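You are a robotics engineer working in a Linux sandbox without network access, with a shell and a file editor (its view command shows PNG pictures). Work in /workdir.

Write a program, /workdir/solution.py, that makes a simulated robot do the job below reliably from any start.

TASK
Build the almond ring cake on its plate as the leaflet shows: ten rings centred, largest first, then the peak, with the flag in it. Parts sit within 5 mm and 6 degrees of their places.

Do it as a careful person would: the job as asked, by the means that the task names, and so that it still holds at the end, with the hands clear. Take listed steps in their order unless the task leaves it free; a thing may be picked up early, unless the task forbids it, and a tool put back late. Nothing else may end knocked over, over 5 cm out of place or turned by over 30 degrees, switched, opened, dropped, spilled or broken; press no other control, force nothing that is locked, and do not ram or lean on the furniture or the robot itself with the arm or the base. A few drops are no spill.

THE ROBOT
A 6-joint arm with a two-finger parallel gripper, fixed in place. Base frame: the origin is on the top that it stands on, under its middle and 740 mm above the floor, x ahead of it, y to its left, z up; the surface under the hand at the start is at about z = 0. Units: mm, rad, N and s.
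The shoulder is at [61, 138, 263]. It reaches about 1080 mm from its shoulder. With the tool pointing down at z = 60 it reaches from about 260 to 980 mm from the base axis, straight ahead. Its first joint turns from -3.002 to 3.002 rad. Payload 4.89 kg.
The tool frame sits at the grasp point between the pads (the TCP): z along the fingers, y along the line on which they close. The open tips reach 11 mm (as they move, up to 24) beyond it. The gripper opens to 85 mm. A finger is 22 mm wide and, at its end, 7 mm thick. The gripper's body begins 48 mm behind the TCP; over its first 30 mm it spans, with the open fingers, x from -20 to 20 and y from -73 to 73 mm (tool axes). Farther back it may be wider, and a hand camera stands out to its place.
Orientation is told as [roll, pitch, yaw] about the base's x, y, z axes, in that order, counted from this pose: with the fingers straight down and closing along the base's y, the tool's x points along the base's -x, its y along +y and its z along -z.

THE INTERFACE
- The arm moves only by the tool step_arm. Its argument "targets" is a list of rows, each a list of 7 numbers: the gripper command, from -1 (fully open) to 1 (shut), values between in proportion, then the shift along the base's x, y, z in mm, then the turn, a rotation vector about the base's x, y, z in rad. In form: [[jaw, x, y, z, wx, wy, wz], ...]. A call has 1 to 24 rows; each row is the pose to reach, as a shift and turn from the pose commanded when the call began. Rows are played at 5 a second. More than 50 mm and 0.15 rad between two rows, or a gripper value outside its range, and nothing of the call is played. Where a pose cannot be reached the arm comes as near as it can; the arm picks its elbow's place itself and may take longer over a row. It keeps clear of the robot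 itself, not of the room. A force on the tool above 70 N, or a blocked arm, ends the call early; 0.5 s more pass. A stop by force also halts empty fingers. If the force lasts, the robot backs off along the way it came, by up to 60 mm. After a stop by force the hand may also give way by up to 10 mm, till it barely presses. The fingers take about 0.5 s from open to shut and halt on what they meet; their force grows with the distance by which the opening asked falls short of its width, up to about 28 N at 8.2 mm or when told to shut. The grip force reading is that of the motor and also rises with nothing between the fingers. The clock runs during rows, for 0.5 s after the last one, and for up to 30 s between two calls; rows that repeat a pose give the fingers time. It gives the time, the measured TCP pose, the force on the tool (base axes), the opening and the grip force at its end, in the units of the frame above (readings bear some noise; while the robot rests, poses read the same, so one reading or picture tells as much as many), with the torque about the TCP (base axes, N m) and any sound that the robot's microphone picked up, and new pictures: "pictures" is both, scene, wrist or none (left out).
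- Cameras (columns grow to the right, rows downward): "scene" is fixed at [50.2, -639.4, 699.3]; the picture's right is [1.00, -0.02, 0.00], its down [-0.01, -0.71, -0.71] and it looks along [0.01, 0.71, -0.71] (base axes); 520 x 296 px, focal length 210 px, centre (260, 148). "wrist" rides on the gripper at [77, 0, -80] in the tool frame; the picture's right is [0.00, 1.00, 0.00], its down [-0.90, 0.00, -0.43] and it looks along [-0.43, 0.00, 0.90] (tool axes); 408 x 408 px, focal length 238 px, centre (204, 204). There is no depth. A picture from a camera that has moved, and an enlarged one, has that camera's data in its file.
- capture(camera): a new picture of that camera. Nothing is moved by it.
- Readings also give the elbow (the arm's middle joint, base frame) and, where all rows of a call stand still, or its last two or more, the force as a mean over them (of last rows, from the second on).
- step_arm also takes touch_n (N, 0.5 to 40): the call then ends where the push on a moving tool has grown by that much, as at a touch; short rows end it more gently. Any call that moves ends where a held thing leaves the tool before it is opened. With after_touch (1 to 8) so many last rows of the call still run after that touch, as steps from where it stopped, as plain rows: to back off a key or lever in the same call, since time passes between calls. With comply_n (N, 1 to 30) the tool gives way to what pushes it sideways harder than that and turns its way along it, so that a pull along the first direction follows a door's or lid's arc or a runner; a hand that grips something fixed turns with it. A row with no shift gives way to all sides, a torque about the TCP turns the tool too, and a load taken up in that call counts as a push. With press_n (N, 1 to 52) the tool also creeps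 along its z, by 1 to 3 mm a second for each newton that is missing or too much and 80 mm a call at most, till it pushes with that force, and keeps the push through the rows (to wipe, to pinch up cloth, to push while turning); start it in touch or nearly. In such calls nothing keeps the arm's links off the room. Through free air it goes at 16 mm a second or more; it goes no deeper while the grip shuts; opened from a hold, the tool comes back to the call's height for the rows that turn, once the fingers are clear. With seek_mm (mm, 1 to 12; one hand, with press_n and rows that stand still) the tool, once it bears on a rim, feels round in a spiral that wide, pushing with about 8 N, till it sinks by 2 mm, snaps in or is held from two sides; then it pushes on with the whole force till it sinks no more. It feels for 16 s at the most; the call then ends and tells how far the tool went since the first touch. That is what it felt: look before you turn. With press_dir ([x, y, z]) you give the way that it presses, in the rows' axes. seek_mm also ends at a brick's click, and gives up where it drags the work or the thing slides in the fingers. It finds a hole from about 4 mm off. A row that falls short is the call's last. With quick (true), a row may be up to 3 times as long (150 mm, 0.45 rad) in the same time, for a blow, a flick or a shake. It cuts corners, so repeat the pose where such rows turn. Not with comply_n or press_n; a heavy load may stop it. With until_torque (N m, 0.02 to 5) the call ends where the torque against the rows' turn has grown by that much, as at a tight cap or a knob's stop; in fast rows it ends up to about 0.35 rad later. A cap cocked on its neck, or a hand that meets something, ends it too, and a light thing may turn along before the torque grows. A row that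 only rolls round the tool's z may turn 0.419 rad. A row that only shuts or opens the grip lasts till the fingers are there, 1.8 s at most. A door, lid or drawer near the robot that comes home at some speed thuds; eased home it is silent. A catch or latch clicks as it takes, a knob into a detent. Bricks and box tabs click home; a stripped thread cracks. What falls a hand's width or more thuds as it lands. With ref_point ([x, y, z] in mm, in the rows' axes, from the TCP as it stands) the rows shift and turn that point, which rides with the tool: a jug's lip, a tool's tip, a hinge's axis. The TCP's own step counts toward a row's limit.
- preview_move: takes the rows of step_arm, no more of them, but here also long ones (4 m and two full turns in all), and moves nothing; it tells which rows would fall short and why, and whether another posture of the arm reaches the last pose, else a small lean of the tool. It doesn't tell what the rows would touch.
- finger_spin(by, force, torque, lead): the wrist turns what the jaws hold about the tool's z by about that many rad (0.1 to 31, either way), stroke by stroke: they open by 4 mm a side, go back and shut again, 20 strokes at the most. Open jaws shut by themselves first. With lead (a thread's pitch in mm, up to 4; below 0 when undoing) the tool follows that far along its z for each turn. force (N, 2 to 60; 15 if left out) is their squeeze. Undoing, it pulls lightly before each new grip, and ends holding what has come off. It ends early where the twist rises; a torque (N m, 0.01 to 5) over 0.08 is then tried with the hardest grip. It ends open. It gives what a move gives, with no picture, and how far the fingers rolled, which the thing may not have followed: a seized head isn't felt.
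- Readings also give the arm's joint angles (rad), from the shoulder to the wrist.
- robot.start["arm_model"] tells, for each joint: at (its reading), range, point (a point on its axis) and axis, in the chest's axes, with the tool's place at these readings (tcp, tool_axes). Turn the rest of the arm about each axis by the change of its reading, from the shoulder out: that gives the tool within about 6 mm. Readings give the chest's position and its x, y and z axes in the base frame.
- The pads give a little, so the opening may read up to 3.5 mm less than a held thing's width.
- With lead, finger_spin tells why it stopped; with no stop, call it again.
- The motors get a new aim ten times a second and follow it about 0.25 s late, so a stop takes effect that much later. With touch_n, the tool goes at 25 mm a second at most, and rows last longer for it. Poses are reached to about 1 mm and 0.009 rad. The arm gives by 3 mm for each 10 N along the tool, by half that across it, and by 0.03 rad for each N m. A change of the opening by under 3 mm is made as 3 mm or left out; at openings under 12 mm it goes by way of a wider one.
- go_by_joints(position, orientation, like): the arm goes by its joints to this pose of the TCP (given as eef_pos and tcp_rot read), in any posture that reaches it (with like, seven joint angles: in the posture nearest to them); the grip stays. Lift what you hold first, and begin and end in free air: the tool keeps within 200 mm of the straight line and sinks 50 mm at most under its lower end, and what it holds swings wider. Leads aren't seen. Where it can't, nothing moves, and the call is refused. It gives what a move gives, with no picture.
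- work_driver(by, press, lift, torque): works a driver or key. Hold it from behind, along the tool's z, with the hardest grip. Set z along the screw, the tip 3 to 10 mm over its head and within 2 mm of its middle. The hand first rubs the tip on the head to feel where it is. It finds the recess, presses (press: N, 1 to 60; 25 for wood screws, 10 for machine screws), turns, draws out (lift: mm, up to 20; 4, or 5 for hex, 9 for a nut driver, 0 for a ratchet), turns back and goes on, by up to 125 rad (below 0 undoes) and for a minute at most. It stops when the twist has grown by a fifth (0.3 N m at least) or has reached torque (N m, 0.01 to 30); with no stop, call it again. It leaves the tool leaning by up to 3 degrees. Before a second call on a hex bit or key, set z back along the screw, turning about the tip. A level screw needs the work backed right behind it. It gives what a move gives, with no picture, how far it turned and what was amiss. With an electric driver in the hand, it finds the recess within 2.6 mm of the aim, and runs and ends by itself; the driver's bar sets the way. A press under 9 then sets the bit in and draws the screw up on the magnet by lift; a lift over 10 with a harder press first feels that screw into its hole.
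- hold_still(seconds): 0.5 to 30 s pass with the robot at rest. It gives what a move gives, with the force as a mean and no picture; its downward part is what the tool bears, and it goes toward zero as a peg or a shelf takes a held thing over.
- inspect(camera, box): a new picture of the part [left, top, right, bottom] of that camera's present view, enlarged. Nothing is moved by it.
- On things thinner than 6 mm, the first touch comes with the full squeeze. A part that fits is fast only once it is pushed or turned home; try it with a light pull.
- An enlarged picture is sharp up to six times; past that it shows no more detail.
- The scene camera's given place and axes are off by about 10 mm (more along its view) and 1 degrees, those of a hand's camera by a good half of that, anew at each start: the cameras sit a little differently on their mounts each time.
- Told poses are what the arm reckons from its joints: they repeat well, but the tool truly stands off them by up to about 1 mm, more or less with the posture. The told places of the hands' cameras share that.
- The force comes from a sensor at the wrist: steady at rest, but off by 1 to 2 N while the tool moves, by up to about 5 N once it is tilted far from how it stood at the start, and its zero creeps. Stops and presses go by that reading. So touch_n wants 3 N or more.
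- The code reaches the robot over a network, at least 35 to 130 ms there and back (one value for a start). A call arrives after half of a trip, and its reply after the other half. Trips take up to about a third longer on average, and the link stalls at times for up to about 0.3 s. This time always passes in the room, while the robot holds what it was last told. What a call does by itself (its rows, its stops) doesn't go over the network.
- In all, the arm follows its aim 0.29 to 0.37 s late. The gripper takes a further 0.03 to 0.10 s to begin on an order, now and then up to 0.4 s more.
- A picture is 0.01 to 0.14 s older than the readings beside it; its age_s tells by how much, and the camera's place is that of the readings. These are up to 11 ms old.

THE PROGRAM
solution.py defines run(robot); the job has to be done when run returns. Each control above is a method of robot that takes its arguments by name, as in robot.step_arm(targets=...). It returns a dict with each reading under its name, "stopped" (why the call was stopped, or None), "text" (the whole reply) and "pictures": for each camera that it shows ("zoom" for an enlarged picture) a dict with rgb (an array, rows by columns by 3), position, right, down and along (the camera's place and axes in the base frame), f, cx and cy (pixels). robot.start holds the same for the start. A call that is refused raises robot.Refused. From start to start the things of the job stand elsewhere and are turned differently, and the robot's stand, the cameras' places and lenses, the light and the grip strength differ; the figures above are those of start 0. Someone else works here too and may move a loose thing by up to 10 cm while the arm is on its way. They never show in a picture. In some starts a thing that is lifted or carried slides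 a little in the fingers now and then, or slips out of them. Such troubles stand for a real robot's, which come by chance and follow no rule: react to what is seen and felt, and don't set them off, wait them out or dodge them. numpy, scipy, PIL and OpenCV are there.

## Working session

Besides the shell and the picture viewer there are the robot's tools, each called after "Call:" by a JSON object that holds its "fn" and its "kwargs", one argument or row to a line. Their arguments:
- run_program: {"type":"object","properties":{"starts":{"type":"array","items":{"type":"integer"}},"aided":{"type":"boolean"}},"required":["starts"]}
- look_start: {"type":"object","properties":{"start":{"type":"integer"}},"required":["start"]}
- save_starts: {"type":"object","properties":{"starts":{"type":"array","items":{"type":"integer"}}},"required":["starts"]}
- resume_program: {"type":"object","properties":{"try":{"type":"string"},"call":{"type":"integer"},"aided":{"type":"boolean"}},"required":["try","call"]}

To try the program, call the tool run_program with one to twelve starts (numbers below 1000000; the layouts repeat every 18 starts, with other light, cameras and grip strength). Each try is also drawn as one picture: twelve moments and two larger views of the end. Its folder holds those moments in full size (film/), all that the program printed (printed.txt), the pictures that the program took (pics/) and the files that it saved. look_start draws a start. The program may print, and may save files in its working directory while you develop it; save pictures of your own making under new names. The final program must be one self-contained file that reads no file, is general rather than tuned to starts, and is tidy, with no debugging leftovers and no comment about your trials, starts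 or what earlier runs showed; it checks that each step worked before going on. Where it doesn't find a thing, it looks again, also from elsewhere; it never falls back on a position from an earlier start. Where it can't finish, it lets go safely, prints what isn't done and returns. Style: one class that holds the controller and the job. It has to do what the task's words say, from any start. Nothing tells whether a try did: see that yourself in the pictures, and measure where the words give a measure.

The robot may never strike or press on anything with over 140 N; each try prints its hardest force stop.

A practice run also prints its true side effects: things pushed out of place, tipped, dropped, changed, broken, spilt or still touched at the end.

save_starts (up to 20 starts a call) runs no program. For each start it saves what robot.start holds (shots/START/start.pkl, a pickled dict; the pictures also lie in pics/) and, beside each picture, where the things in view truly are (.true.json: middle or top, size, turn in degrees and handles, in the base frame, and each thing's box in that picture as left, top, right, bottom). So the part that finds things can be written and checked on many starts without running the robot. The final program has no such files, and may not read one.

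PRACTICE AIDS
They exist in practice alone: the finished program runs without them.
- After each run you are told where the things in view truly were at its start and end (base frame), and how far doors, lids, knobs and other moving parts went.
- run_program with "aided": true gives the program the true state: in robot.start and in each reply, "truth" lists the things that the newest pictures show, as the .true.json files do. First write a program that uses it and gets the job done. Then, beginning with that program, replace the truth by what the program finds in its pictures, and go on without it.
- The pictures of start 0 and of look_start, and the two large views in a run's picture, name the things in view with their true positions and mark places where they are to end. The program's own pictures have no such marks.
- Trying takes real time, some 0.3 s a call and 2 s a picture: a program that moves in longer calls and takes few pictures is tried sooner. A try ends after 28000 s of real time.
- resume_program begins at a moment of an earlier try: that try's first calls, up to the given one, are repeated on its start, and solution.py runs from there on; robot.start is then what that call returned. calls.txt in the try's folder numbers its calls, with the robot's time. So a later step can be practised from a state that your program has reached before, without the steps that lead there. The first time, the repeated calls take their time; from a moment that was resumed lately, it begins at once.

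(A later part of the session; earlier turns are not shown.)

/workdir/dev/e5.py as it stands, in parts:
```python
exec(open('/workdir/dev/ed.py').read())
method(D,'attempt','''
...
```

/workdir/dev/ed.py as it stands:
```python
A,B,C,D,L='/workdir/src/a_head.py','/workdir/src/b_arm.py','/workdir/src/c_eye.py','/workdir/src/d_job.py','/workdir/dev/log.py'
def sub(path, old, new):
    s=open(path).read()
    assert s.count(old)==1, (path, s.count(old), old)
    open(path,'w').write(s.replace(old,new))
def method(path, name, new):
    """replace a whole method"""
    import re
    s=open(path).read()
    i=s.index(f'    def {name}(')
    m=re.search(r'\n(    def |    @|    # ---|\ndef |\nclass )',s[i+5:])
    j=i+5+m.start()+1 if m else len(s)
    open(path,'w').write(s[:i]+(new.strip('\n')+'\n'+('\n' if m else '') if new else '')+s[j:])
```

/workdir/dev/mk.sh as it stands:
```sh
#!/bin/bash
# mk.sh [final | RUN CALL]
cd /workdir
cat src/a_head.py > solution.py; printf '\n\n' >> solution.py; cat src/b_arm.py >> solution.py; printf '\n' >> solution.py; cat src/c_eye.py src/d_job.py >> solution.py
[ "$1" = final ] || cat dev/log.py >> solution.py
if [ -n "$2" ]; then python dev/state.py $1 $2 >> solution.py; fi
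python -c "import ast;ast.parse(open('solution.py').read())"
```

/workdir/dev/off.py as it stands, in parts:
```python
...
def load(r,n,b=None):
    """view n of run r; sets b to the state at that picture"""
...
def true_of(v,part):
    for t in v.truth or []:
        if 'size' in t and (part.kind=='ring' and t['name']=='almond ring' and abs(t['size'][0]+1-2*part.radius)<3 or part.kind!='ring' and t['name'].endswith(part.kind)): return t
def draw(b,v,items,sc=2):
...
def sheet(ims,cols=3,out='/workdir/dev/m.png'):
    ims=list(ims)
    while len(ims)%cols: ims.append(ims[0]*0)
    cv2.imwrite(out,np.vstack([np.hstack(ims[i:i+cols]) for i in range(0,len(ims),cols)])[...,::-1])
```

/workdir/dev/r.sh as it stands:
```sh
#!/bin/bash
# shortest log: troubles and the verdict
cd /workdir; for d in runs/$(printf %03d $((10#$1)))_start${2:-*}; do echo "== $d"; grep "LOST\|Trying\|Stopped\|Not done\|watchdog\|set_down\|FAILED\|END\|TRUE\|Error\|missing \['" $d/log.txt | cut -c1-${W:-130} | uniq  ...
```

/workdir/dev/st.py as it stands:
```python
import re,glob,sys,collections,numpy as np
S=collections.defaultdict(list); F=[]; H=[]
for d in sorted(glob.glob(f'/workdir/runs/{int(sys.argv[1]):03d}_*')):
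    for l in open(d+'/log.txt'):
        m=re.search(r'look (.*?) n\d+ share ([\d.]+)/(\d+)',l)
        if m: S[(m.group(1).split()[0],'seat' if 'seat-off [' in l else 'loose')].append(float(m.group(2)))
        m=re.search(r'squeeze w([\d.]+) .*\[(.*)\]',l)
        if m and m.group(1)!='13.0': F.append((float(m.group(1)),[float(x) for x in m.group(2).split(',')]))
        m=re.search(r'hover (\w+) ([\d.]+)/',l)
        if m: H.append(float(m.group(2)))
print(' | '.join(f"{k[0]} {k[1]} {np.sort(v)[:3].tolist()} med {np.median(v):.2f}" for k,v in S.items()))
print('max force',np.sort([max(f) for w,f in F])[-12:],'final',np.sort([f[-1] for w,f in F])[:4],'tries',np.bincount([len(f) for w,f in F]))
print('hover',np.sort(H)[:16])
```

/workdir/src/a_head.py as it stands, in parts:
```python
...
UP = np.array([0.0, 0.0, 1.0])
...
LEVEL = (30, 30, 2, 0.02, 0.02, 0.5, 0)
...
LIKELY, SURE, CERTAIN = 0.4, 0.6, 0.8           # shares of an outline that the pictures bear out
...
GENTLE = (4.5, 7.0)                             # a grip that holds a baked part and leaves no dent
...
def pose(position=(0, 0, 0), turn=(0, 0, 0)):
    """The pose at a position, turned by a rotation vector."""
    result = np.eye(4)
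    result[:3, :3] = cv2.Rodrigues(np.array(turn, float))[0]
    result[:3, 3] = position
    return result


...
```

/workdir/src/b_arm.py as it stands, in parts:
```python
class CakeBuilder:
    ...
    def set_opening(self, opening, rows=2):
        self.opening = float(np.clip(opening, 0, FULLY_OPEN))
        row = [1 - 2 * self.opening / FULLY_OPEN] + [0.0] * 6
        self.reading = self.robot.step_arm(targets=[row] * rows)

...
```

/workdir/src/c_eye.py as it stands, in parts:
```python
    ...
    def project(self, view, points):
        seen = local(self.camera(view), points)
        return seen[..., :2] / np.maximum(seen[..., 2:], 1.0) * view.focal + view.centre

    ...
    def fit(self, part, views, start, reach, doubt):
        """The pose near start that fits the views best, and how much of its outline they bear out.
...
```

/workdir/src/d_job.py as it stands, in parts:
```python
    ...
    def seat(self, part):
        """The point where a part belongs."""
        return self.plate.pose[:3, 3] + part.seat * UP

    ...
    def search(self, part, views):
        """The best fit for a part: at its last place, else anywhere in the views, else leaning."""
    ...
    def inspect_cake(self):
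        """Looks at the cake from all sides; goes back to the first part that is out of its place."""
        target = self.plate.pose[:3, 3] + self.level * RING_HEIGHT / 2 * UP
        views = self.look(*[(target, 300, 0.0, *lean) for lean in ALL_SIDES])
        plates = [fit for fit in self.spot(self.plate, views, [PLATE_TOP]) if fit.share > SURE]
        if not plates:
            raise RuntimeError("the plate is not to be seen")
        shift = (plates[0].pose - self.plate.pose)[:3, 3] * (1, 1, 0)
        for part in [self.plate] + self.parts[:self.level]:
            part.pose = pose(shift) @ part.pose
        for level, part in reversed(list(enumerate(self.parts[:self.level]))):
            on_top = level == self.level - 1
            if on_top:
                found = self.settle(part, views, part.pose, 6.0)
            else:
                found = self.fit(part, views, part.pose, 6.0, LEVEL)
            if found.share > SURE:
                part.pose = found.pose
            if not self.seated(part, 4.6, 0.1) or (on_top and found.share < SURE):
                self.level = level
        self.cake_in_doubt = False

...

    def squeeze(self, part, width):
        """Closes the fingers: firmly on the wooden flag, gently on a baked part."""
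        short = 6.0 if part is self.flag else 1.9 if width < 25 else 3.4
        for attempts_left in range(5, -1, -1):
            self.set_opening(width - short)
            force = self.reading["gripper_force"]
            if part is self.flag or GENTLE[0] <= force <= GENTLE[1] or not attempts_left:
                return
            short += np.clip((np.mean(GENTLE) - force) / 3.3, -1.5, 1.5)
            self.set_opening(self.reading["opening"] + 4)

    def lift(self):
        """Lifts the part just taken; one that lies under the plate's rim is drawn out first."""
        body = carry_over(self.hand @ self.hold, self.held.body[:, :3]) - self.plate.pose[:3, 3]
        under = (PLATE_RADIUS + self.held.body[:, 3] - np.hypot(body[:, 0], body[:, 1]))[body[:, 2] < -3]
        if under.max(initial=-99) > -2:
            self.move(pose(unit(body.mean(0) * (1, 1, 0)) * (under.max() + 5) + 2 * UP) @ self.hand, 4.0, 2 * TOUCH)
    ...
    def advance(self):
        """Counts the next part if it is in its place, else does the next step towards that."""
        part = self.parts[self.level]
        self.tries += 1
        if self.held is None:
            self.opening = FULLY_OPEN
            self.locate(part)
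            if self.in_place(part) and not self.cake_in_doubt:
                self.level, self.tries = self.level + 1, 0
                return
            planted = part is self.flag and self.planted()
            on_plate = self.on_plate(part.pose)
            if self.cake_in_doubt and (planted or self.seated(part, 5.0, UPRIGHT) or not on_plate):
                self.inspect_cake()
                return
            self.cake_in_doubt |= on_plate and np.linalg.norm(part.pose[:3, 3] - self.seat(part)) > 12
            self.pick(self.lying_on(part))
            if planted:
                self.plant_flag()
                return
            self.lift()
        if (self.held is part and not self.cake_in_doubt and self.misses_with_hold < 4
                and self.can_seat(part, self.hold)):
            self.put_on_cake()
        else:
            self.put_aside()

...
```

```bash
cd /workdir; cat > dev/e1.py <<'E'
exec(open('/workdir/dev/ed.py').read())
method(D,'squeeze','''
    def squeeze(self, part, width):
        """Closes the fingers: firmly on the wooden flag, by degrees on a baked part.

        The fingers make no small steps, so they open a little before each new try.
        """
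        opening = width - (6.0 if part is self.flag else 1.0 if width < 25 else 2.6)
        for attempt in range(10):
            if attempt:
                self.set_opening(self.reading["opening"] + 4)
            self.set_opening(opening)
            force = self.reading["gripper_force"]
            if part is self.flag or force >= GENTLE[0] and (force <= GENTLE[1] or attempt > 4):
                return
            opening -= (np.mean(GENTLE) - force) / (5.0 if width < 25 else 3.6)
''')
sub(D,'''            self.cake_in_doubt |= on_plate and np.linalg.norm(part.pose[:3, 3] - self.seat(part)) > 12
''','''            self.cake_in_doubt |= on_plate and not planted
''')
E
python dev/e1.py
cat > dev/t1.py <<'E'
exec(open('/workdir/dev/off.py').read())
import re
for r in ('034_start5','034_start6','034_start9','034_start16','034_start15','034_start31','034_start8'):
    l=[l for l in open(f'/workdir/runs/{r}/log.txt') if 'inspect 12' in l][-1]
    n=int(re.search(r' p(\d+)',l).group(1))
    b,v=load(r,n-3); vs=[load(r,k,b)[1] for k in range(n-3,n+1)]
    out=[]
    for p in b.parts[:11]:
        t=[true_of(v,p) for v in vs if true_of(v,p)][0]; c=np.array(t['centre'][:2])
        f=b.fit(p,vs,p.pose,6.0,LEVEL)
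        g=b.fit(p,vs,pose((4,-3,0))@p.pose,6.0,LEVEL)
        out.append(f"{np.linalg.norm(p.pose[:2,3]-c):.1f}>{np.linalg.norm(f.pose[:2,3]-c):.1f},{np.linalg.norm(g.pose[:2,3]-c):.1f}({f.share:.2f})")
    print(r,' '.join(out))
    if r=='034_start5':
        ims=[]
        for v in vs:
            im=draw(b,v,[(p,b.fit(p,vs,p.pose,6.0,LEVEL).pose) for p in b.parts[:11]],3); u=(b.project(v,b.plate.pose[:3,3]+90*UP)+.5)*3
            ims.append(cv2.getRectSubPix(im,(560,560),(float(u[0]),float(u[1]))))
        sheet(ims[:3],3)
E
python dev/t1.py
```

```text
034_start5 0.5>0.3,0.3(0.60) 1.0>1.7,4.2(0.47) 0.2>0.2,0.5(0.53) 0.8>1.1,1.2(0.62) 1.0>0.8,0.5(0.44) 0.6>0.1,1.8(0.48) 5.2>1.6,1.5(0.55) 0.4>0.7,1.1(0.51) 1.1>2.0,1.6(0.48) 1.2>1.2,1.2(0.67) 0.7>0.9,0.9(0.92)
034_start6 0.3>0.2,0.2(0.73) 0.6>1.4,5.6(0.60) 1.0>1.9,2.4(0.56) 0.1>0.5,0.5(0.56) 0.6>0.8,0.9(0.60) 0.5>0.2,0.3(0.61) 0.7>1.2,1.4(0.56) 0.4>0.2,0.2(0.49) 0.2>1.4,1.3(0.62) 0.5>1.3,1.2(0.49) 0.6>0.8,0.8(0.89)
034_start9 0.8>1.0,1.0(0.79) 2.6>2.5,2.2(0.57) 0.4>0.6,0.6(0.63) 1.2>1.2,0.7(0.52) 1.9>1.4,1.4(0.72) 0.4>1.0,1.8(0.48) 0.8>0.3,0.4(0.62) 1.3>0.7,3.7(0.50) 1.0>1.4,1.3(0.59) 1.3>1.2,1.2(0.66) 1.1>1.0,1.0(0.93)
034_start16 1.0>0.9,0.9(0.63) 1.2>0.8,4.8(0.53) 0.3>2.1,3.5(0.43) 1.2>0.9,0.8(0.48) 1.2>1.9,1.8(0.53) 1.3>1.2,1.2(0.55) 0.6>0.3,0.3(0.58) 1.1>1.3,1.3(0.62) 0.5>2.0,1.8(0.48) 2.0>1.5,1.4(0.59) 1.6>1.5,1.5(0.87)
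034_start15 1.0>1.1,1.1(0.71) 1.3>1.0,3.7(0.53) 0.8>0.6,0.6(0.57) 0.5>0.9,0.9(0.62) 0.8>1.5,1.5(0.54) 1.1>0.6,1.2(0.62) 1.0>0.5,0.4(0.63) 0.5>1.2,1.6(0.56) 0.8>0.6,0.6(0.56) 0.4>0.5,0.4(0.71) 0.8>0.8,0.8(0.93)
034_start31 1.0>0.7,0.7(0.74) 1.2>0.5,4.1(0.52) 1.3>1.4,1.0(0.63) 1.4>1.9,1.7(0.62) 1.5>1.2,1.3(0.65) 1.6>1.7,1.7(0.61) 1.5>1.8,1.4(0.57) 1.0>0.9,0.9(0.64) 0.6>0.3,0.6(0.59) 1.0>0.8,0.9(0.62) 0.9>0.9,0.9(0.92)
034_start8 0.4>0.1,0.1(0.65) 0.8>1.1,4.3(0.59) 0.7>0.3,0.2(0.63) 0.9>0.7,0.3(0.57) 0.7>0.3,0.4(0.59) 0.4>0.5,0.5(0.54) 0.9>1.1,1.1(0.68) 0.4>0.5,0.2(0.57) 1.0>1.0,0.6(0.53) 0.9>1.0,1.0(0.65) 0.6>0.2,0.2(0.91)
```

View /workdir/dev/m.png

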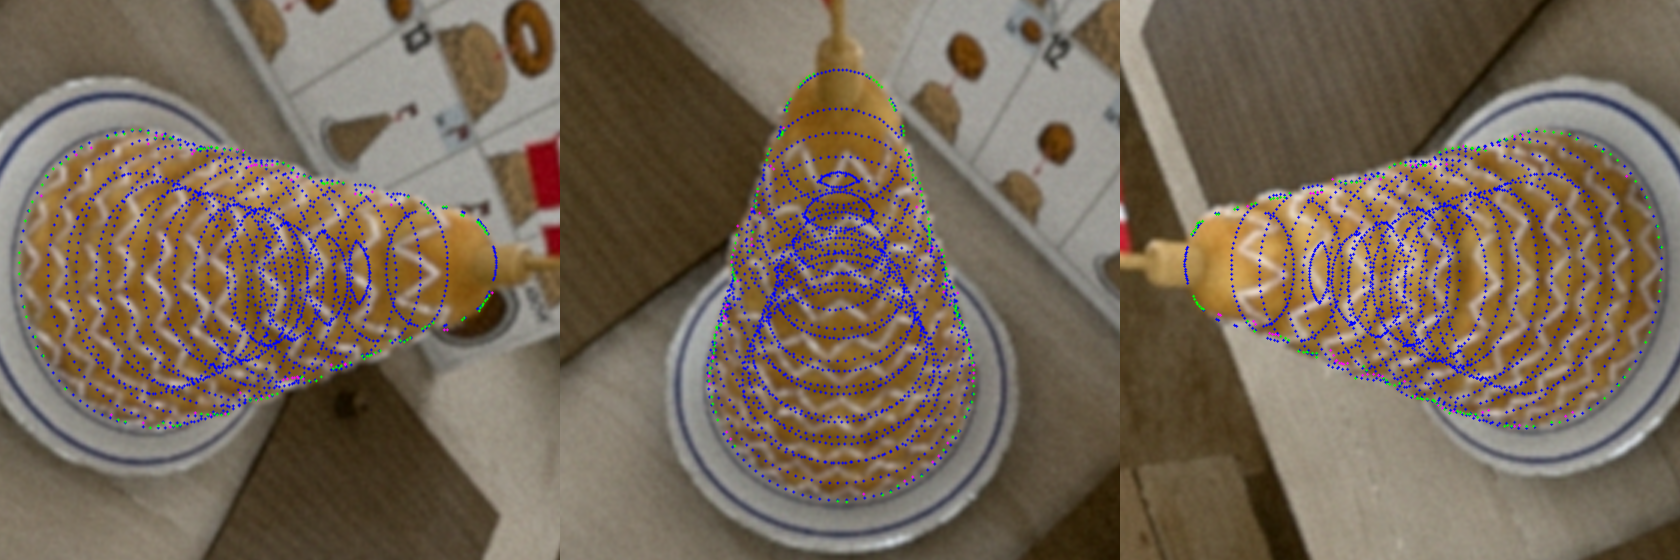

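```bash
cd /workdir; cat > dev/e1.py <<'E'
exec(open('/workdir/dev/ed.py').read())
sub(D,'''            if found.share > SURE:
                part.pose = found.pose
            if not self.seated''','''            if found.share > (SURE if on_top else LIKELY):
                part.pose = found.pose
            if not self.seated''')
E
python dev/e1.py; dev/mk.sh
```

```text
(no output)
```

Call:
{"fn": "run_program", "kwargs": {
  "starts": [4,7,17,33,36,37,38,41,48,53],
  "aided": true
}}

```text
start 4: the program ran to its end; ended at 855 s after 413 calls; force stops 0; side effects: none; picture: runs/035_start4/film.png
truly, at the start (base frame, mm): footed cake plate middle [563.0, 4.0, 15.0], turned 45.0 degrees; almond ring middle [424.0, -357.0, 16.0], turned 45.0 degrees; almond ring middle [967.0, 173.0, 16.0], turned -115.0 degrees; almond ring middle [205.0, -268.0, 14.0], turned 175.0 degrees; almond ring middle [595.0, -252.0, 16.0], turned -97.0 degrees; almond ring middle [833.0, 35.0, 16.0], turned -71.0 degrees; almond ring middle [785.0, 332.0, 16.0], turned 33.0 degrees; almond ring middle [774.0, 173.0, 16.0], turned 45.0 degrees; almond ring middle [467.0, -139.0, 16.0], turned -50.0 degrees; almond ring middle [342.0, -124.0, 16.0], turned -84.0 degrees; almond ring middle [727.0, 81.0, 16.0], turned 45.0 degrees; almond peak middle [721.0, 245.0, 21.0], turned 141.0 degrees; cake flag middle [693.0, 140.0, 12.0], turned 127.0 degrees; ring cake leaflet middle [361.0, 177.0, 133.0], turned 50.0 degrees; right cooling board middle [817.0, 166.0, 14.0], turned 45.0 degrees; washing basin middle [590.0, 612.0, 43.0], turned 45.0 degrees
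truly, at the end (base frame, mm): footed cake plate middle [563.0, 4.0, 15.0], turned 45.0 degrees; almond ring middle [564.0, 4.0, 38.0], turned 75.0 degrees; almond ring middle [563.0, 5.0, 54.0], turned -114.0 degrees; almond ring middle [562.0, 4.0, 70.0], turned -124.0 degrees; almond ring middle [565.0, 3.0, 86.0], turned -79.0 degrees; almond ring middle [564.0, 4.0, 102.0], turned -80.0 degrees; almond ring middle [563.0, 4.0, 118.0], turned 12.0 degrees; almond ring middle [564.0, 4.0, 134.0], turned 35.0 degrees; almond ring middle [563.0, 3.0, 150.0], turned -18.0 degrees; almond ring middle [563.0, 4.0, 166.0], turned -54.0 degrees; almond ring middle [564.0, 4.0, 182.0], turned 45.0 degrees; almond peak middle [564.0, 5.0, 203.0], turned 121.0 degrees; cake flag middle [554.0, -4.0, 229.0], turned -141.0 degrees; ring cake leaflet middle [363.0, 174.0, 133.0], turned 50.0 degrees

start 7: the program ran to its end; ended at 770 s after 378 calls; force stops 0; side effects: tower ring5 on the floor; picture: runs/035_start7/film.png
truly, at the start (base frame, mm): footed cake plate middle [558.0, 10.0, 15.0], turned 40.0 degrees; almond ring middle [441.0, -380.0, 16.0], turned -161.0 degrees; almond ring middle [942.0, 111.0, 16.0], turned -144.0 degrees; almond ring middle [224.0, -282.0, 15.0], turned -167.0 degrees; almond ring middle [598.0, -245.0, 16.0], turned 79.0 degrees; almond ring middle [833.0, 19.0, 16.0], turned 48.0 degrees; almond ring middle [803.0, 315.0, 16.0], turned 48.0 degrees; almond ring middle [757.0, 182.0, 16.0], turned -129.0 degrees; almond ring middle [470.0, -176.0, 16.0], turned -134.0 degrees; almond ring middle [351.0, -77.0, 16.0], turned 126.0 degrees; almond ring middle [732.0, 76.0, 16.0], turned 48.0 degrees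; almond peak middle [708.0, 246.0, 21.0], turned 48.0 degrees; cake flag middle [682.0, 154.0, 12.0], turned -43.0 degrees; ring cake leaflet middle [360.0, 174.0, 133.0], turned 44.0 degrees; blue t-shirt middle [588.0, 622.0, 37.0], its own corners (two of the hem, then the upper outer ends) [[630.0, 643.0, 5.0], [595.0, 601.0, 5.0], [532.0, 539.0, 5.0], [584.0, 691.0, 5.0]], the middle of its top edge [566.0, 602.0, 61.0], 19% lying open; washing basin middle [590.0, 612.0, 43.0], turned 45.0 degrees
truly, at the end (base frame, mm): footed cake plate middle [558.0, 10.0, 15.0], turned 40.0 degrees; almond ring middle [558.0, 10.0, 38.0], turned -130.0 degrees; almond ring middle [559.0, 12.0, 54.0], turned -144.0 degrees; almond ring middle [558.0, 11.0, 70.0], turned -138.0 degrees; almond ring middle [557.0, 12.0, 86.0], turned 98.0 degrees; almond ring middle [560.0, 9.0, 102.0], turned 45.0 degrees; almond ring middle [558.0, 12.0, 118.0], turned -147.0 degrees; almond ring middle [470.0, -176.0, 16.0], turned -134.0 degrees; almond ring middle [351.0, -77.0, 16.0], turned 126.0 degrees; almond ring middle [732.0, 76.0, 16.0], turned 48.0 degrees; almond peak middle [708.0, 246.0, 21.0], turned 48.0 degrees; cake flag middle [682.0, 154.0, 12.0], turned -43.0 degrees; ring cake leaflet middle [360.0, 173.0, 133.0], turned 45.0 degrees

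start 17: the program ran to its end; ended at 810 s after 403 calls; force stops 0; side effects: none; picture: runs/035_start17/film.png
truly, at the start (base frame, mm): footed cake plate middle [572.0, 2.0, 15.0], turned 47.0 degrees; almond ring middle [375.0, -438.0, 15.0], turned 136.0 degrees; almond ring middle [943.0, 156.0, 16.0], turned 45.0 degrees; almond ring middle [228.0, -266.0, 16.0], turned -102.0 degrees; almond ring middle [490.0, -293.0, 16.0], turned 21.0 degrees; almond ring middle [843.0, 33.0, 16.0], turned 145.0 degrees; almond ring middle [808.0, 316.0, 16.0], turned 45.0 degrees; almond ring middle [774.0, 173.0, 16.0], turned 45.0 degrees; almond ring middle [421.0, -163.0, 16.0], turned 133.0 degrees; almond ring middle [389.0, -35.0, 16.0], turned 40.0 degrees; almond ring middle [716.0, 83.0, 16.0], turned 179.0 degrees; almond peak middle [737.0, 256.0, 21.0], turned 60.0 degrees; cake flag middle [667.0, 124.0, 12.0], turned -156.0 degrees; ring cake leaflet middle [377.0, 195.0, 133.0], turned 41.0 degrees; blue t-shirt middle [588.0, 622.0, 37.0], its own corners (two of the hem, then the upper outer ends) [[630.0, 643.0, 5.0], [595.0, 601.0, 5.0], [532.0, 539.0, 5.0], [584.0, 691.0, 5.0]], the middle of its top edge [566.0, 602.0, 61.0], 19% lying open; washing basin middle [590.0, 612.0, 43.0], turned 45.0 degrees
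truly, at the end (base frame, mm): footed cake plate middle [572.0, 2.0, 15.0], turned 47.0 degrees; almond ring middle [572.0, 3.0, 38.0], turned -174.0 degrees; almond ring middle [572.0, 3.0, 54.0], turned 46.0 degrees; almond ring middle [571.0, 4.0, 70.0], turned -83.0 degrees; almond ring middle [572.0, 2.0, 86.0], turned 40.0 degrees; almond ring middle [572.0, 2.0, 102.0], turned 145.0 degrees; almond ring middle [572.0, 2.0, 118.0], turned 26.0 degrees; almond ring middle [572.0, 2.0, 134.0], turned 34.0 degrees; almond ring middle [571.0, 3.0, 150.0], turned 165.0 degrees; almond ring middle [571.0, 2.0, 166.0], turned 51.0 degrees; almond ring middle [572.0, 2.0, 182.0], turned 179.0 degrees; almond peak middle [572.0, 2.0, 202.0], turned 40.0 degrees; cake flag middle [581.0, 12.0, 228.0], turned 48.0 degrees; ring cake leaflet middle [377.0, 194.0, 133.0], turned 40.0 degrees

start 33: the program ran to its end; ended at 859 s after 406 calls; force stops 0; side effects: none; picture: runs/035_start33/film.png
truly, at the start (base frame, mm): footed cake plate middle [563.0, 22.0, 15.0], turned 38.0 degrees; almond ring middle [458.0, -401.0, 16.0], turned -152.0 degrees; almond ring middle [943.0, 157.0, 16.0], turned 45.0 degrees; almond ring middle [197.0, -285.0, 14.0], turned -73.0 degrees; almond ring middle [544.0, -255.0, 16.0], turned 46.0 degrees; almond ring middle [825.0, 19.0, 16.0], turned 45.0 degrees; almond ring middle [810.0, 327.0, 16.0], turned 88.0 degrees; almond ring middle [774.0, 174.0, 16.0], turned 45.0 degrees; almond ring middle [402.0, -185.0, 16.0], turned -120.0 degrees; almond ring middle [345.0, -88.0, 16.0], turned -117.0 degrees; almond ring middle [694.0, 116.0, 16.0], turned -86.0 degrees; almond peak middle [711.0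, 251.0, 21.0], turned 45.0 degrees; cake flag middle [911.0, 49.0, 12.0], turned 123.0 degrees; ring cake leaflet middle [365.0, 167.0, 133.0], turned 42.0 degrees; right cooling board middle [817.0, 166.0, 14.0], turned 45.0 degrees; left cooling board middle [409.0, -252.0, 4.0], turned 46.0 degrees
truly, at the end (base frame, mm): footed cake plate middle [563.0, 22.0, 15.0], turned 38.0 degrees; almond ring middle [563.0, 22.0, 38.0], turned -122.0 degrees; almond ring middle [561.0, 22.0, 54.0], turned -35.0 degrees; almond ring middle [562.0, 22.0, 70.0], turned 6.0 degrees; almond ring middle [562.0, 21.0, 86.0], turned 68.0 degrees; almond ring middle [563.0, 23.0, 102.0], turned 35.0 degrees; almond ring middle [562.0, 21.0, 118.0], turned 68.0 degrees; almond ring middle [562.0, 22.0, 134.0], turned 36.0 degrees; almond ring middle [562.0, 22.0, 150.0], turned -100.0 degrees; almond ring middle [563.0, 22.0, 166.0], turned -87.0 degrees; almond ring middle [563.0, 21.0, 182.0], turned -85.0 degrees; almond peak middle [563.0, 22.0, 203.0], turned 25.0 degrees; cake flag middle [551.0, 16.0, 229.0], turned -150.0 degrees; ring cake leaflet middle [365.0, 166.0, 133.0], turned 42.0 degrees

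start 36: the program ran to its end; ended at 412 s after 174 calls; force stops 0; side effects: none; picture: runs/035_start36/film.png
truly, at the start (base frame, mm): footed cake plate middle [650.0, -73.0, 15.0], turned 145.0 degrees; almond ring middle [408.0, -377.0, 16.0], turned -41.0 degrees; almond ring middle [942.0, 152.0, 16.0], turned 44.0 degrees; almond ring middle [240.0, -252.0, 16.0], turned 47.0 degrees; almond ring middle [555.0, -284.0, 16.0], turned -117.0 degrees; almond ring middle [822.0, 17.0, 16.0], turned 44.0 degrees; almond ring middle [811.0, 315.0, 16.0], turned 44.0 degrees; almond ring middle [774.0, 172.0, 16.0], turned 44.0 degrees; almond ring middle [398.0, -192.0, 16.0], turned -77.0 degrees; almond ring middle [329.0, -86.0, 16.0], turned -51.0 degrees; almond ring middle [725.0, 81.0, 16.0], turned 44.0 degrees; almond peak middle [841.0, 221.0, 21.0], turned -151.0 degrees; cake flag middle [677.0, 128.0, 12.0], turned -127.0 degrees; ring cake leaflet middle [414.0, 235.0, 133.0], turned 37.0 degrees; blue t-shirt middle [588.0, 622.0, 37.0], its own corners (two of the hem, then the upper outer ends) [[630.0, 643.0, 5.0], [595.0, 601.0, 5.0], [532.0, 539.0, 5.0], [584.0, 691.0, 5.0]], the middle of its top edge [566.0, 602.0, 61.0], 19% lying open; washing basin middle [590.0, 612.0, 43.0], turned 45.0 degrees
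truly, at the end (base frame, mm): footed cake plate middle [650.0, -73.0, 15.0], turned 145.0 degrees; almond ring middle [649.0, -73.0, 38.0], turned -2.0 degrees; almond ring middle [942.0, 152.0, 16.0], turned 44.0 degrees; almond ring middle [240.0, -252.0, 16.0], turned 47.0 degrees; almond ring middle [555.0, -284.0, 16.0], turned -117.0 degrees; almond ring middle [822.0, 17.0, 16.0], turned 44.0 degrees; almond ring middle [811.0, 315.0, 16.0], turned 44.0 degrees; almond ring middle [774.0, 172.0, 16.0], turned 44.0 degrees; almond ring middle [398.0, -192.0, 16.0], turned -77.0 degrees; almond ring middle [329.0, -86.0, 16.0], turned -51.0 degrees; almond ring middle [725.0, 81.0, 16.0], turned 44.0 degrees; almond peak middle [841.0, 221.0, 21.0], turned -151.0 degrees; cake flag middle [677.0, 128.0, 12.0], turned -127.0 degrees; ring cake leaflet middle [416.0, 233.0, 133.0], turned 37.0 degrees

start 37: the program ran to its end; ended at 650 s after 336 calls; force stops 0; side effects: tower ring3 broken; picture: runs/035_start37/film.png
truly, at the start (base frame, mm): footed cake plate middle [625.0, -34.0, 15.0], turned -135.0 degrees; almond ring middle [367.0, -422.0, 15.0], turned -46.0 degrees; almond ring middle [945.0, 103.0, 16.0], turned 62.0 degrees; almond ring middle [286.0, -230.0, 16.0], turned 45.0 degrees; almond ring middle [593.0, -239.0, 16.0], turned -52.0 degrees; almond ring middle [825.0, 19.0, 16.0], turned 45.0 degrees; almond ring middle [808.0, 316.0, 16.0], turned 45.0 degrees; almond ring middle [774.0, 174.0, 16.0], turned 45.0 degrees; almond ring middle [434.0, -167.0, 16.0], turned 12.0 degrees; almond ring middle [390.0, -53.0, 16.0], turned -100.0 degrees; almond ring middle [715.0, 108.0, 16.0], turned 164.0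 degrees; almond peak middle [711.0, 251.0, 21.0], turned 45.0 degrees; cake flag middle [667.0, 145.0, 12.0], turned 116.0 degrees; left cooling board middle [414.0, -237.0, 4.0], turned 45.0 degrees
truly, at the end (base frame, mm): footed cake plate middle [625.0, -34.0, 15.0], turned -135.0 degrees; almond ring middle [624.0, -33.0, 38.0], turned 5.0 degrees; almond ring middle [624.0, -34.0, 54.0], turned 20.0 degrees; almond ring middle [624.0, -32.0, 70.0], turned 85.0 degrees; almond ring middle [591.0, -234.0, 16.0], turned -54.0 degrees; almond ring middle [825.0, 19.0, 16.0], turned 45.0 degrees; almond ring middle [808.0, 316.0, 16.0], turned 45.0 degrees; almond ring middle [774.0, 174.0, 16.0], turned 45.0 degrees; almond ring middle [434.0, -167.0, 16.0], turned 12.0 degrees; almond ring middle [390.0, -53.0, 16.0], turned -100.0 degrees; almond ring middle [715.0, 108.0, 16.0], turned 164.0 degrees; almond peak middle [711.0, 251.0, 21.0], turned 45.0 degrees; cake flag middle [667.0, 145.0, 12.0], turned 116.0 degrees; ring cake leaflet middle [410.0, 228.0, 133.0], turned 50.0 degrees

start 38: the program ran to its end; ended at 198 s after 92 calls; force stops 0; side effects: none; picture: runs/035_start38/film.png
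truly, at the start (base frame, mm): footed cake plate middle [600.0, 50.0, 15.0], turned 126.0 degrees; almond ring middle [403.0, -399.0, 14.0], turned 118.0 degrees; almond ring middle [972.0, 196.0, 16.0], turned 44.0 degrees; almond ring middle [322.0, -194.0, 16.0], turned 45.0 degrees; almond ring middle [583.0, -208.0, 16.0], turned 45.0 degrees; almond ring middle [883.0, 77.0, 16.0], turned -141.0 degrees; almond ring middle [872.0, 333.0, 16.0], turned -125.0 degrees; almond ring middle [816.0, 175.0, 16.0], turned -134.0 degrees; almond ring middle [467.0, -148.0, 16.0], turned 45.0 degrees; almond ring middle [424.0, -65.0, 16.0], turned 30.0 degrees; almond ring middle [754.0, 125.0, 16.0], turned 44.0 degrees; almond peak middle [780.0, 272.0, 21.0], turned -39.0 degrees; cake flag middle [1002.0, 303.0, 7.0], turned 107.0 degrees; ring cake leaflet middle [410.0, 208.0, 133.0], turned 42.0 degrees; left cooling board middle [449.0, -201.0, 4.0], turned 45.0 degrees
truly, at the end (base frame, mm): footed cake plate middle [600.0, 50.0, 15.0], turned 126.0 degrees; almond ring middle [596.0, 49.0, 38.0], turned 149.0 degrees; almond ring middle [972.0, 196.0, 16.0], turned 44.0 degrees; almond ring middle [322.0, -194.0, 16.0], turned 45.0 degrees; almond ring middle [583.0, -208.0, 16.0], turned 45.0 degrees; almond ring middle [883.0, 77.0, 16.0], turned -141.0 degrees; almond ring middle [872.0, 333.0, 16.0], turned -125.0 degrees; almond ring middle [816.0, 175.0, 16.0], turned -134.0 degrees; almond ring middle [467.0, -148.0, 16.0], turned 45.0 degrees; almond ring middle [424.0, -65.0, 16.0], turned 30.0 degrees; almond ring middle [754.0, 125.0, 16.0], turned 44.0 degrees; almond peak middle [780.0, 272.0, 21.0], turned -39.0 degrees; ring cake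 leaflet middle [417.0, 206.0, 133.0], turned 42.0 degrees

start 41: the program ran to its end; ended at 740 s after 378 calls; force stops 0; side effects: none; picture: runs/035_start41/film.png
truly, at the start (base frame, mm): footed cake plate middle [557.0, 18.0, 15.0], turned 40.0 degrees; almond ring middle [370.0, -410.0, 16.0], turned 25.0 degrees; almond ring middle [976.0, 129.0, 16.0], turned 166.0 degrees; almond ring middle [212.0, -265.0, 15.0], turned 163.0 degrees; almond ring middle [577.0, -248.0, 16.0], turned -149.0 degrees; almond ring middle [825.0, 19.0, 16.0], turned 45.0 degrees; almond ring middle [855.0, 276.0, 16.0], turned -146.0 degrees; almond ring middle [774.0, 173.0, 16.0], turned 45.0 degrees; almond ring middle [468.0, -147.0, 16.0], turned -108.0 degrees; almond ring middle [345.0, -123.0, 16.0], turned -150.0 degrees; almond ring middle [727.0, 81.0, 16.0], turned 45.0 degrees; almond peak middle [728.0, 240.0, 21.0], turned -91.0 degrees; cake flag middle [690.0, 117.0, 12.0], turned -69.0 degrees; ring cake leaflet middle [387.0, 208.0, 133.0], turned 41.0 degrees; right cooling board middle [817.0, 166.0, 14.0], turned 45.0 degrees
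truly, at the end (base frame, mm): footed cake plate middle [557.0, 18.0, 15.0], turned 40.0 degrees; almond ring middle [557.0, 18.0, 38.0], turned 75.0 degrees; almond ring middle [557.0, 17.0, 54.0], turned 165.0 degrees; almond ring middle [557.0, 18.0, 70.0], turned -167.0 degrees; almond ring middle [556.0, 18.0, 86.0], turned -128.0 degrees; almond ring middle [557.0, 19.0, 102.0], turned 43.0 degrees; almond ring middle [558.0, 19.0, 118.0], turned -165.0 degrees; almond ring middle [558.0, 18.0, 134.0], turned 34.0 degrees; almond ring middle [557.0, 19.0, 150.0], turned -76.0 degrees; almond ring middle [557.0, 18.0, 166.0], turned -130.0 degrees; almond ring middle [557.0, 18.0, 182.0], turned 45.0 degrees; almond peak middle [558.0, 19.0, 203.0], turned -110.0 degrees; cake flag middle [545.0, 12.0, 229.0], turned -151.0 degrees; ring cake leaflet middle [386.0, 206.0, 133.0], turned 40.0 degrees

start 48: the program ran to its end; ended at 809 s after 407 calls; force stops 0; side effects: none; picture: runs/035_start48/film.png
truly, at the start (base frame, mm): footed cake plate middle [590.0, -2.0, 15.0], turned -43.0 degrees; almond ring middle [417.0, -374.0, 16.0], turned 104.0 degrees; almond ring middle [943.0, 156.0, 16.0], turned 45.0 degrees; almond ring middle [187.0, -257.0, 14.0], turned -87.0 degrees; almond ring middle [534.0, -253.0, 16.0], turned 40.0 degrees; almond ring middle [825.0, 19.0, 16.0], turned 45.0 degrees; almond ring middle [861.0, 277.0, 16.0], turned -87.0 degrees; almond ring middle [774.0, 173.0, 16.0], turned 45.0 degrees; almond ring middle [423.0, -183.0, 16.0], turned 40.0 degrees; almond ring middle [341.0, -86.0, 16.0], turned 133.0 degrees; almond ring middle [727.0, 81.0, 16.0], turned 45.0 degrees; almond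 peak middle [711.0, 251.0, 21.0], turned 45.0 degrees; cake flag middle [655.0, 125.0, 11.0], turned -169.0 degrees; ring cake leaflet middle [406.0, 218.0, 133.0], turned 49.0 degrees; right cooling board middle [817.0, 166.0, 14.0], turned 45.0 degrees
truly, at the end (base frame, mm): footed cake plate middle [590.0, -2.0, 15.0], turned -43.0 degrees; almond ring middle [590.0, -2.0, 38.0], turned 154.0 degrees; almond ring middle [590.0, -2.0, 54.0], turned -35.0 degrees; almond ring middle [590.0, -1.0, 70.0], turned -7.0 degrees; almond ring middle [591.0, -3.0, 86.0], turned 56.0 degrees; almond ring middle [592.0, -2.0, 102.0], turned 33.0 degrees; almond ring middle [590.0, -3.0, 118.0], turned -105.0 degrees; almond ring middle [591.0, -2.0, 134.0], turned 24.0 degrees; almond ring middle [591.0, -2.0, 150.0], turned 72.0 degrees; almond ring middle [591.0, -2.0, 166.0], turned 165.0 degrees; almond ring middle [590.0, -2.0, 182.0], turned 45.0 degrees; almond peak middle [591.0, -3.0, 202.0], turned 25.0 degrees; cake flag middle [602.0, 6.0, 228.0], turned 38.0 degrees; ring cake leaflet middle [406.0, 219.0, 133.0], turned 48.0 degrees

start 53: the program ran to its end; ended at 641 s after 296 calls; force stops 0; side effects: none; picture: runs/035_start53/film.png
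truly, at the start (base frame, mm): footed cake plate middle [572.0, 2.0, 15.0], turned 47.0 degrees; almond ring middle [375.0, -438.0, 15.0], turned 136.0 degrees; almond ring middle [943.0, 157.0, 16.0], turned 45.0 degrees; almond ring middle [228.0, -266.0, 16.0], turned -102.0 degrees; almond ring middle [490.0, -293.0, 16.0], turned 21.0 degrees; almond ring middle [843.0, 33.0, 16.0], turned 145.0 degrees; almond ring middle [808.0, 316.0, 16.0], turned 45.0 degrees; almond ring middle [774.0, 174.0, 16.0], turned 45.0 degrees; almond ring middle [422.0, -162.0, 16.0], turned 133.0 degrees; almond ring middle [389.0, -35.0, 16.0], turned 40.0 degrees; almond ring middle [716.0, 83.0, 16.0], turned 179.0 degrees; almond peak middle [737.0, 256.0, 21.0], turned 60.0 degrees; cake flag middle [667.0, 124.0, 12.0], turned -156.0 degrees; ring cake leaflet middle [379.0, 204.0, 133.0], turned 42.0 degrees
truly, at the end (base frame, mm): footed cake plate middle [572.0, 2.0, 15.0], turned 47.0 degrees; almond ring middle [571.0, 3.0, 38.0], turned 176.0 degrees; almond ring middle [571.0, 3.0, 54.0], turned 46.0 degrees; almond ring middle [571.0, 2.0, 70.0], turned -43.0 degrees; almond ring middle [571.0, 2.0, 86.0], turned 39.0 degrees; almond ring middle [566.0, 4.0, 102.0], turned 137.0 degrees; almond ring middle [808.0, 316.0, 16.0], turned 45.0 degrees; almond ring middle [774.0, 174.0, 16.0], turned 45.0 degrees; almond ring middle [422.0, -162.0, 16.0], turned 133.0 degrees; almond ring middle [389.0, -35.0, 16.0], turned 40.0 degrees; almond ring middle [716.0, 83.0, 16.0], turned 179.0 degrees; almond peak middle [737.0, 256.0, 21.0], turned 60.0 degrees; cake flag middle [667.0, 124.0, 12.0], turned -156.0 degrees; ring cake leaflet middle [380.0, 201.0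, 133.0], turned 43.0 degrees
```

```bash
cd /workdir; dev/r.sh 35; python dev/st.py 35
```

```text
== runs/035_start17
[810s p130 c402] END level 12 cpu 33
TRUE off/z/tilt 1/0/0 1/0/0 2/0/0 0/0/0 0/0/0 0/0/0 0/0/0 1/0/0 1/0/0 0/0/0 0/-0/0 1/-1/0
== runs/035_start33
Trying again: the 100 mm ring has moved.
[859s p133 c405] END level 12 cpu 32
TRUE off/z/tilt 0/0/0 2/0/0 1/0/0 1/0/0 1/0/0 1/0/0 1/0/0 1/0/0 0/0/0 1/0/0 0/0/0 1/0/0
== runs/035_start36
[180s p29 c83]   close look FAILED 140 mm ring
[192s p33 c91]   close look FAILED 140 mm ring
[249s p42 c111]   close look FAILED 140 mm ring
[308s p51 c132]   close look FAILED 140 mm ring
[366s p60 c152]   close look FAILED 140 mm ring
    raise LookupError(f"the {part.name} is not to be found")
LookupError: the 140 mm ring is not to be found
Stopped: the 140 mm ring is not to be found.
Not done: 140 mm ring, 130 mm ring, 120 mm ring, 110 mm ring, 100 mm ring, 90 mm ring, 80 mm ring, 70 mm ring, 60 mm ring, 50 mm r
[411s p64 c173] END level 0 cpu 69
TRUE off/z/tilt 1/0/0 369/-38/0 447/-54/0 231/-70/0 194/-86/0 420/-102/0 275/-118/0 279/-134/0 321/-150/0 171/-166/0 351/-182/0 21
== runs/035_start37
[135s p22 c61]   LOST 140 mm ring [306.5, -438.9, 59.2] stopped in row 6: the held thing left the tool; the commanded pose is now 
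Trying again: the 140 mm ring slipped out of the fingers.
Trying again: the 130 mm ring has slid in the fingers.
     18 Trying again: the 110 mm ring has moved.
    raise LookupError("it will not stay in its place")
LookupError: it will not stay in its place
Stopped: it will not stay in its place.
Not done: 110 mm ring, 100 mm ring, 90 mm ring, 80 mm ring, 70 mm ring, 60 mm ring, 50 mm ring, peak, flag.
[650s p122 c335] END level 3 cpu 43
TRUE off/z/tilt 1/0/0 1/0/0 2/0/0 203/-70/0 207/-86/0 395/-102/0 256/-118/0 233/-134/0 236/-150/0 168/-166/0 298/-182/0 173/-217/9
== runs/035_start38
Trying again: the 140 mm ring has slid in the fingers.
[152s p24 c70]   LOST 140 mm ring [557.2, 6.9, 114.8] stopped in row 5: the held thing left the tool; the commanded pose is now th
    raise RuntimeError(f"the {part.name} slipped out of the fingers")
RuntimeError: the 140 mm ring slipped out of the fingers
Stopped: the 140 mm ring slipped out of the fingers.
Not done: 140 mm ring, 130 mm ring, 120 mm ring, 110 mm ring, 100 mm ring, 90 mm ring, 80 mm ring, 70 mm ring, 60 mm ring, 50 mm r
[197s p28 c91] END level 0 cpu 18
TRUE off/z/tilt 4/0/0 400/-38/0 370/-54/0 259/-70/0 284/-86/0 393/-102/0 250/-118/0 239/-134/0 210/-150/0 171/-166/0 286/-182/0 ?
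== runs/035_start4
[854s p128 c412] END level 12 cpu 32
TRUE off/z/tilt 1/0/0 1/0/0 1/0/0 2/0/0 1/0/0 0/0/0 1/0/0 1/0/0 0/0/0 1/0/0 1/0/0 2/0/0
== runs/035_start41
[740s p124 c377] END level 12 cpu 29
TRUE off/z/tilt 0/0/0 1/0/0 0/0/0 1/0/0 1/0/0 1/0/0 1/0/0 1/0/0 0/0/0 0/0/0 1/0/0 1/0/2
== runs/035_start48
[288s p46 c140]   LOST 110 mm ring [502.8, -284.8, 66.3] stopped in row 6: the held thing left the tool; the commanded pose is now
Trying again: the 110 mm ring slipped out of the fingers.
[809s p131 c406] END level 12 cpu 32
TRUE off/z/tilt 0/0/0 0/0/0 1/0/0 1/0/0 2/0/0 1/0/0 1/0/0 1/0/0 1/0/0 0/0/0 1/-0/0 1/-1/0
== runs/035_start53
[402s p65 c199]   close look FAILED 100 mm ring
[425s p70 c209]   close look FAILED 100 mm ring
[478s p80 c230]   close look FAILED 100 mm ring
[536s p90 c252]   close look FAILED 100 mm ring
[593s p100 c274]   close look FAILED 100 mm ring
    raise LookupError(f"the {part.name} is not to be found")
LookupError: the 100 mm ring is not to be found
Stopped: the 100 mm ring is not to be found.
Not done: 100 mm ring, 90 mm ring, 80 mm ring, 70 mm ring, 60 mm ring, 50 mm ring, peak, flag.
[641s p104 c295] END level 4 cpu 65
TRUE off/z/tilt 1/0/0 1/0/0 1/0/0 1/0/0 6/0/0 393/-102/0 265/-118/0 222/-134/0 187/-150/0 165/-166/0 303/-182/0 167/-217/94
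== runs/035_start7
[112s p19 c52] survey 15s mount [-2.7 -0.3 10.3] [ 4.1 -4.7  6.3] plate [558.   10.5  14.8] t0.0 err[-0.   0.5 -0.2] T0 leaflet [4
[438s p70 c220]   LOST 80 mm ring [756.7, 152.1, 65.2] stopped in row 5: the held thing left the tool; the commanded pose is now t
Trying again: the 80 mm ring slipped out of the fingers.
Trying again: the 80 mm ring has slid in the fingers.
Trying again: the fingers missed the 80 mm ring.
[545s p84 c283]   close look FAILED 80 mm ring
[578s p91 c297]   close look FAILED 80 mm ring
[622s p100 c316]   close look FAILED 80 mm ring
[671s p109 c336]   close look FAILED 80 mm ring
[718s p118 c355]   close look FAILED 80 mm ring
    raise LookupError(f"the {part.name} is not to be found")
LookupError: the 80 mm ring is not to be found
Stopped: the 80 mm ring is not to be found.
Not done: 80 mm ring, 70 mm ring, 60 mm ring, 50 mm ring, peak, flag.
[770s p122 c377] END level 6 cpu 52
TRUE off/z/tilt 0/0/0 2/0/0 1/0/0 2/0/0 2/0/0 ? 2/-16/0 206/-134/0 225/-150/0 186/-166/0 280/-182/0 191/-217/90
140 loose [0.5, 0.5, 0.57] med 0.89 | 140 seat [0.66, 0.8, 0.87] med 0.91 | 130 loose [0.85, 0.86, 0.86] med 0.88 | 130 seat [0.81, 0.88, 0.89] med 0.92 | 120 loose [0.82, 0.87, 0.87] med 0.88 | 120 seat [0.85, 0.85, 0.89] med 0.91 | 110 loose [0.71, 0.72, 0.72] med 0.74 | 110 seat [0.67, 0.89, 0.9] med 0.93 | 100 loose [0.78, 0.83, 0.83] med 0.85 | 100 seat [0.55, 0.56, 0.57] med 0.90 | 90 loose [0.8, 0.83, 0.86] med 0.86 | 90 seat [0.82, 0.83, 0.9] med 0.93 | 80 loose [0.52, 0.55, 0.62] med 0.80 | 80 seat [0.67, 0.74, 0.9] med 0.96 | 70 loose [0.81, 0.83, 0.84] med 0.84 | 70 seat [0.92, 0.93, 0.94] med 0.94 | 60 loose [0.81, 0.83, 0.84] med 0.84 | 60 seat [0.91, 0.93, 0.93] med 0.93 | 50 loose [0.79, 0.8, 0.81] med 0.81 | 50 seat [0.89, 0.91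, 0.96] med 0.96 | peak loose [0.8, 0.8, 0.8] med 0.80 | peak seat [0.9, 0.96, 0.97] med 0.97 | flag loose [0.97, 1.0, 1.0] med 1.00 | flag seat [0.83, 0.85, 0.86] med 0.88
max force [ 6.6  6.7  6.7  6.8  7.1  7.4  7.7  7.9  8.9  9.   9.3 29.2] final [0.  2.9 4.5 4.5] tries [ 0 17 13 29 11  3  2  1  0  0  2]
hover [0.29 0.48 0.57 0.63 0.66 0.69 0.71 0.72 0.72 0.76 0.76 0.76 0.77 0.77
 0.78 0.78]
```

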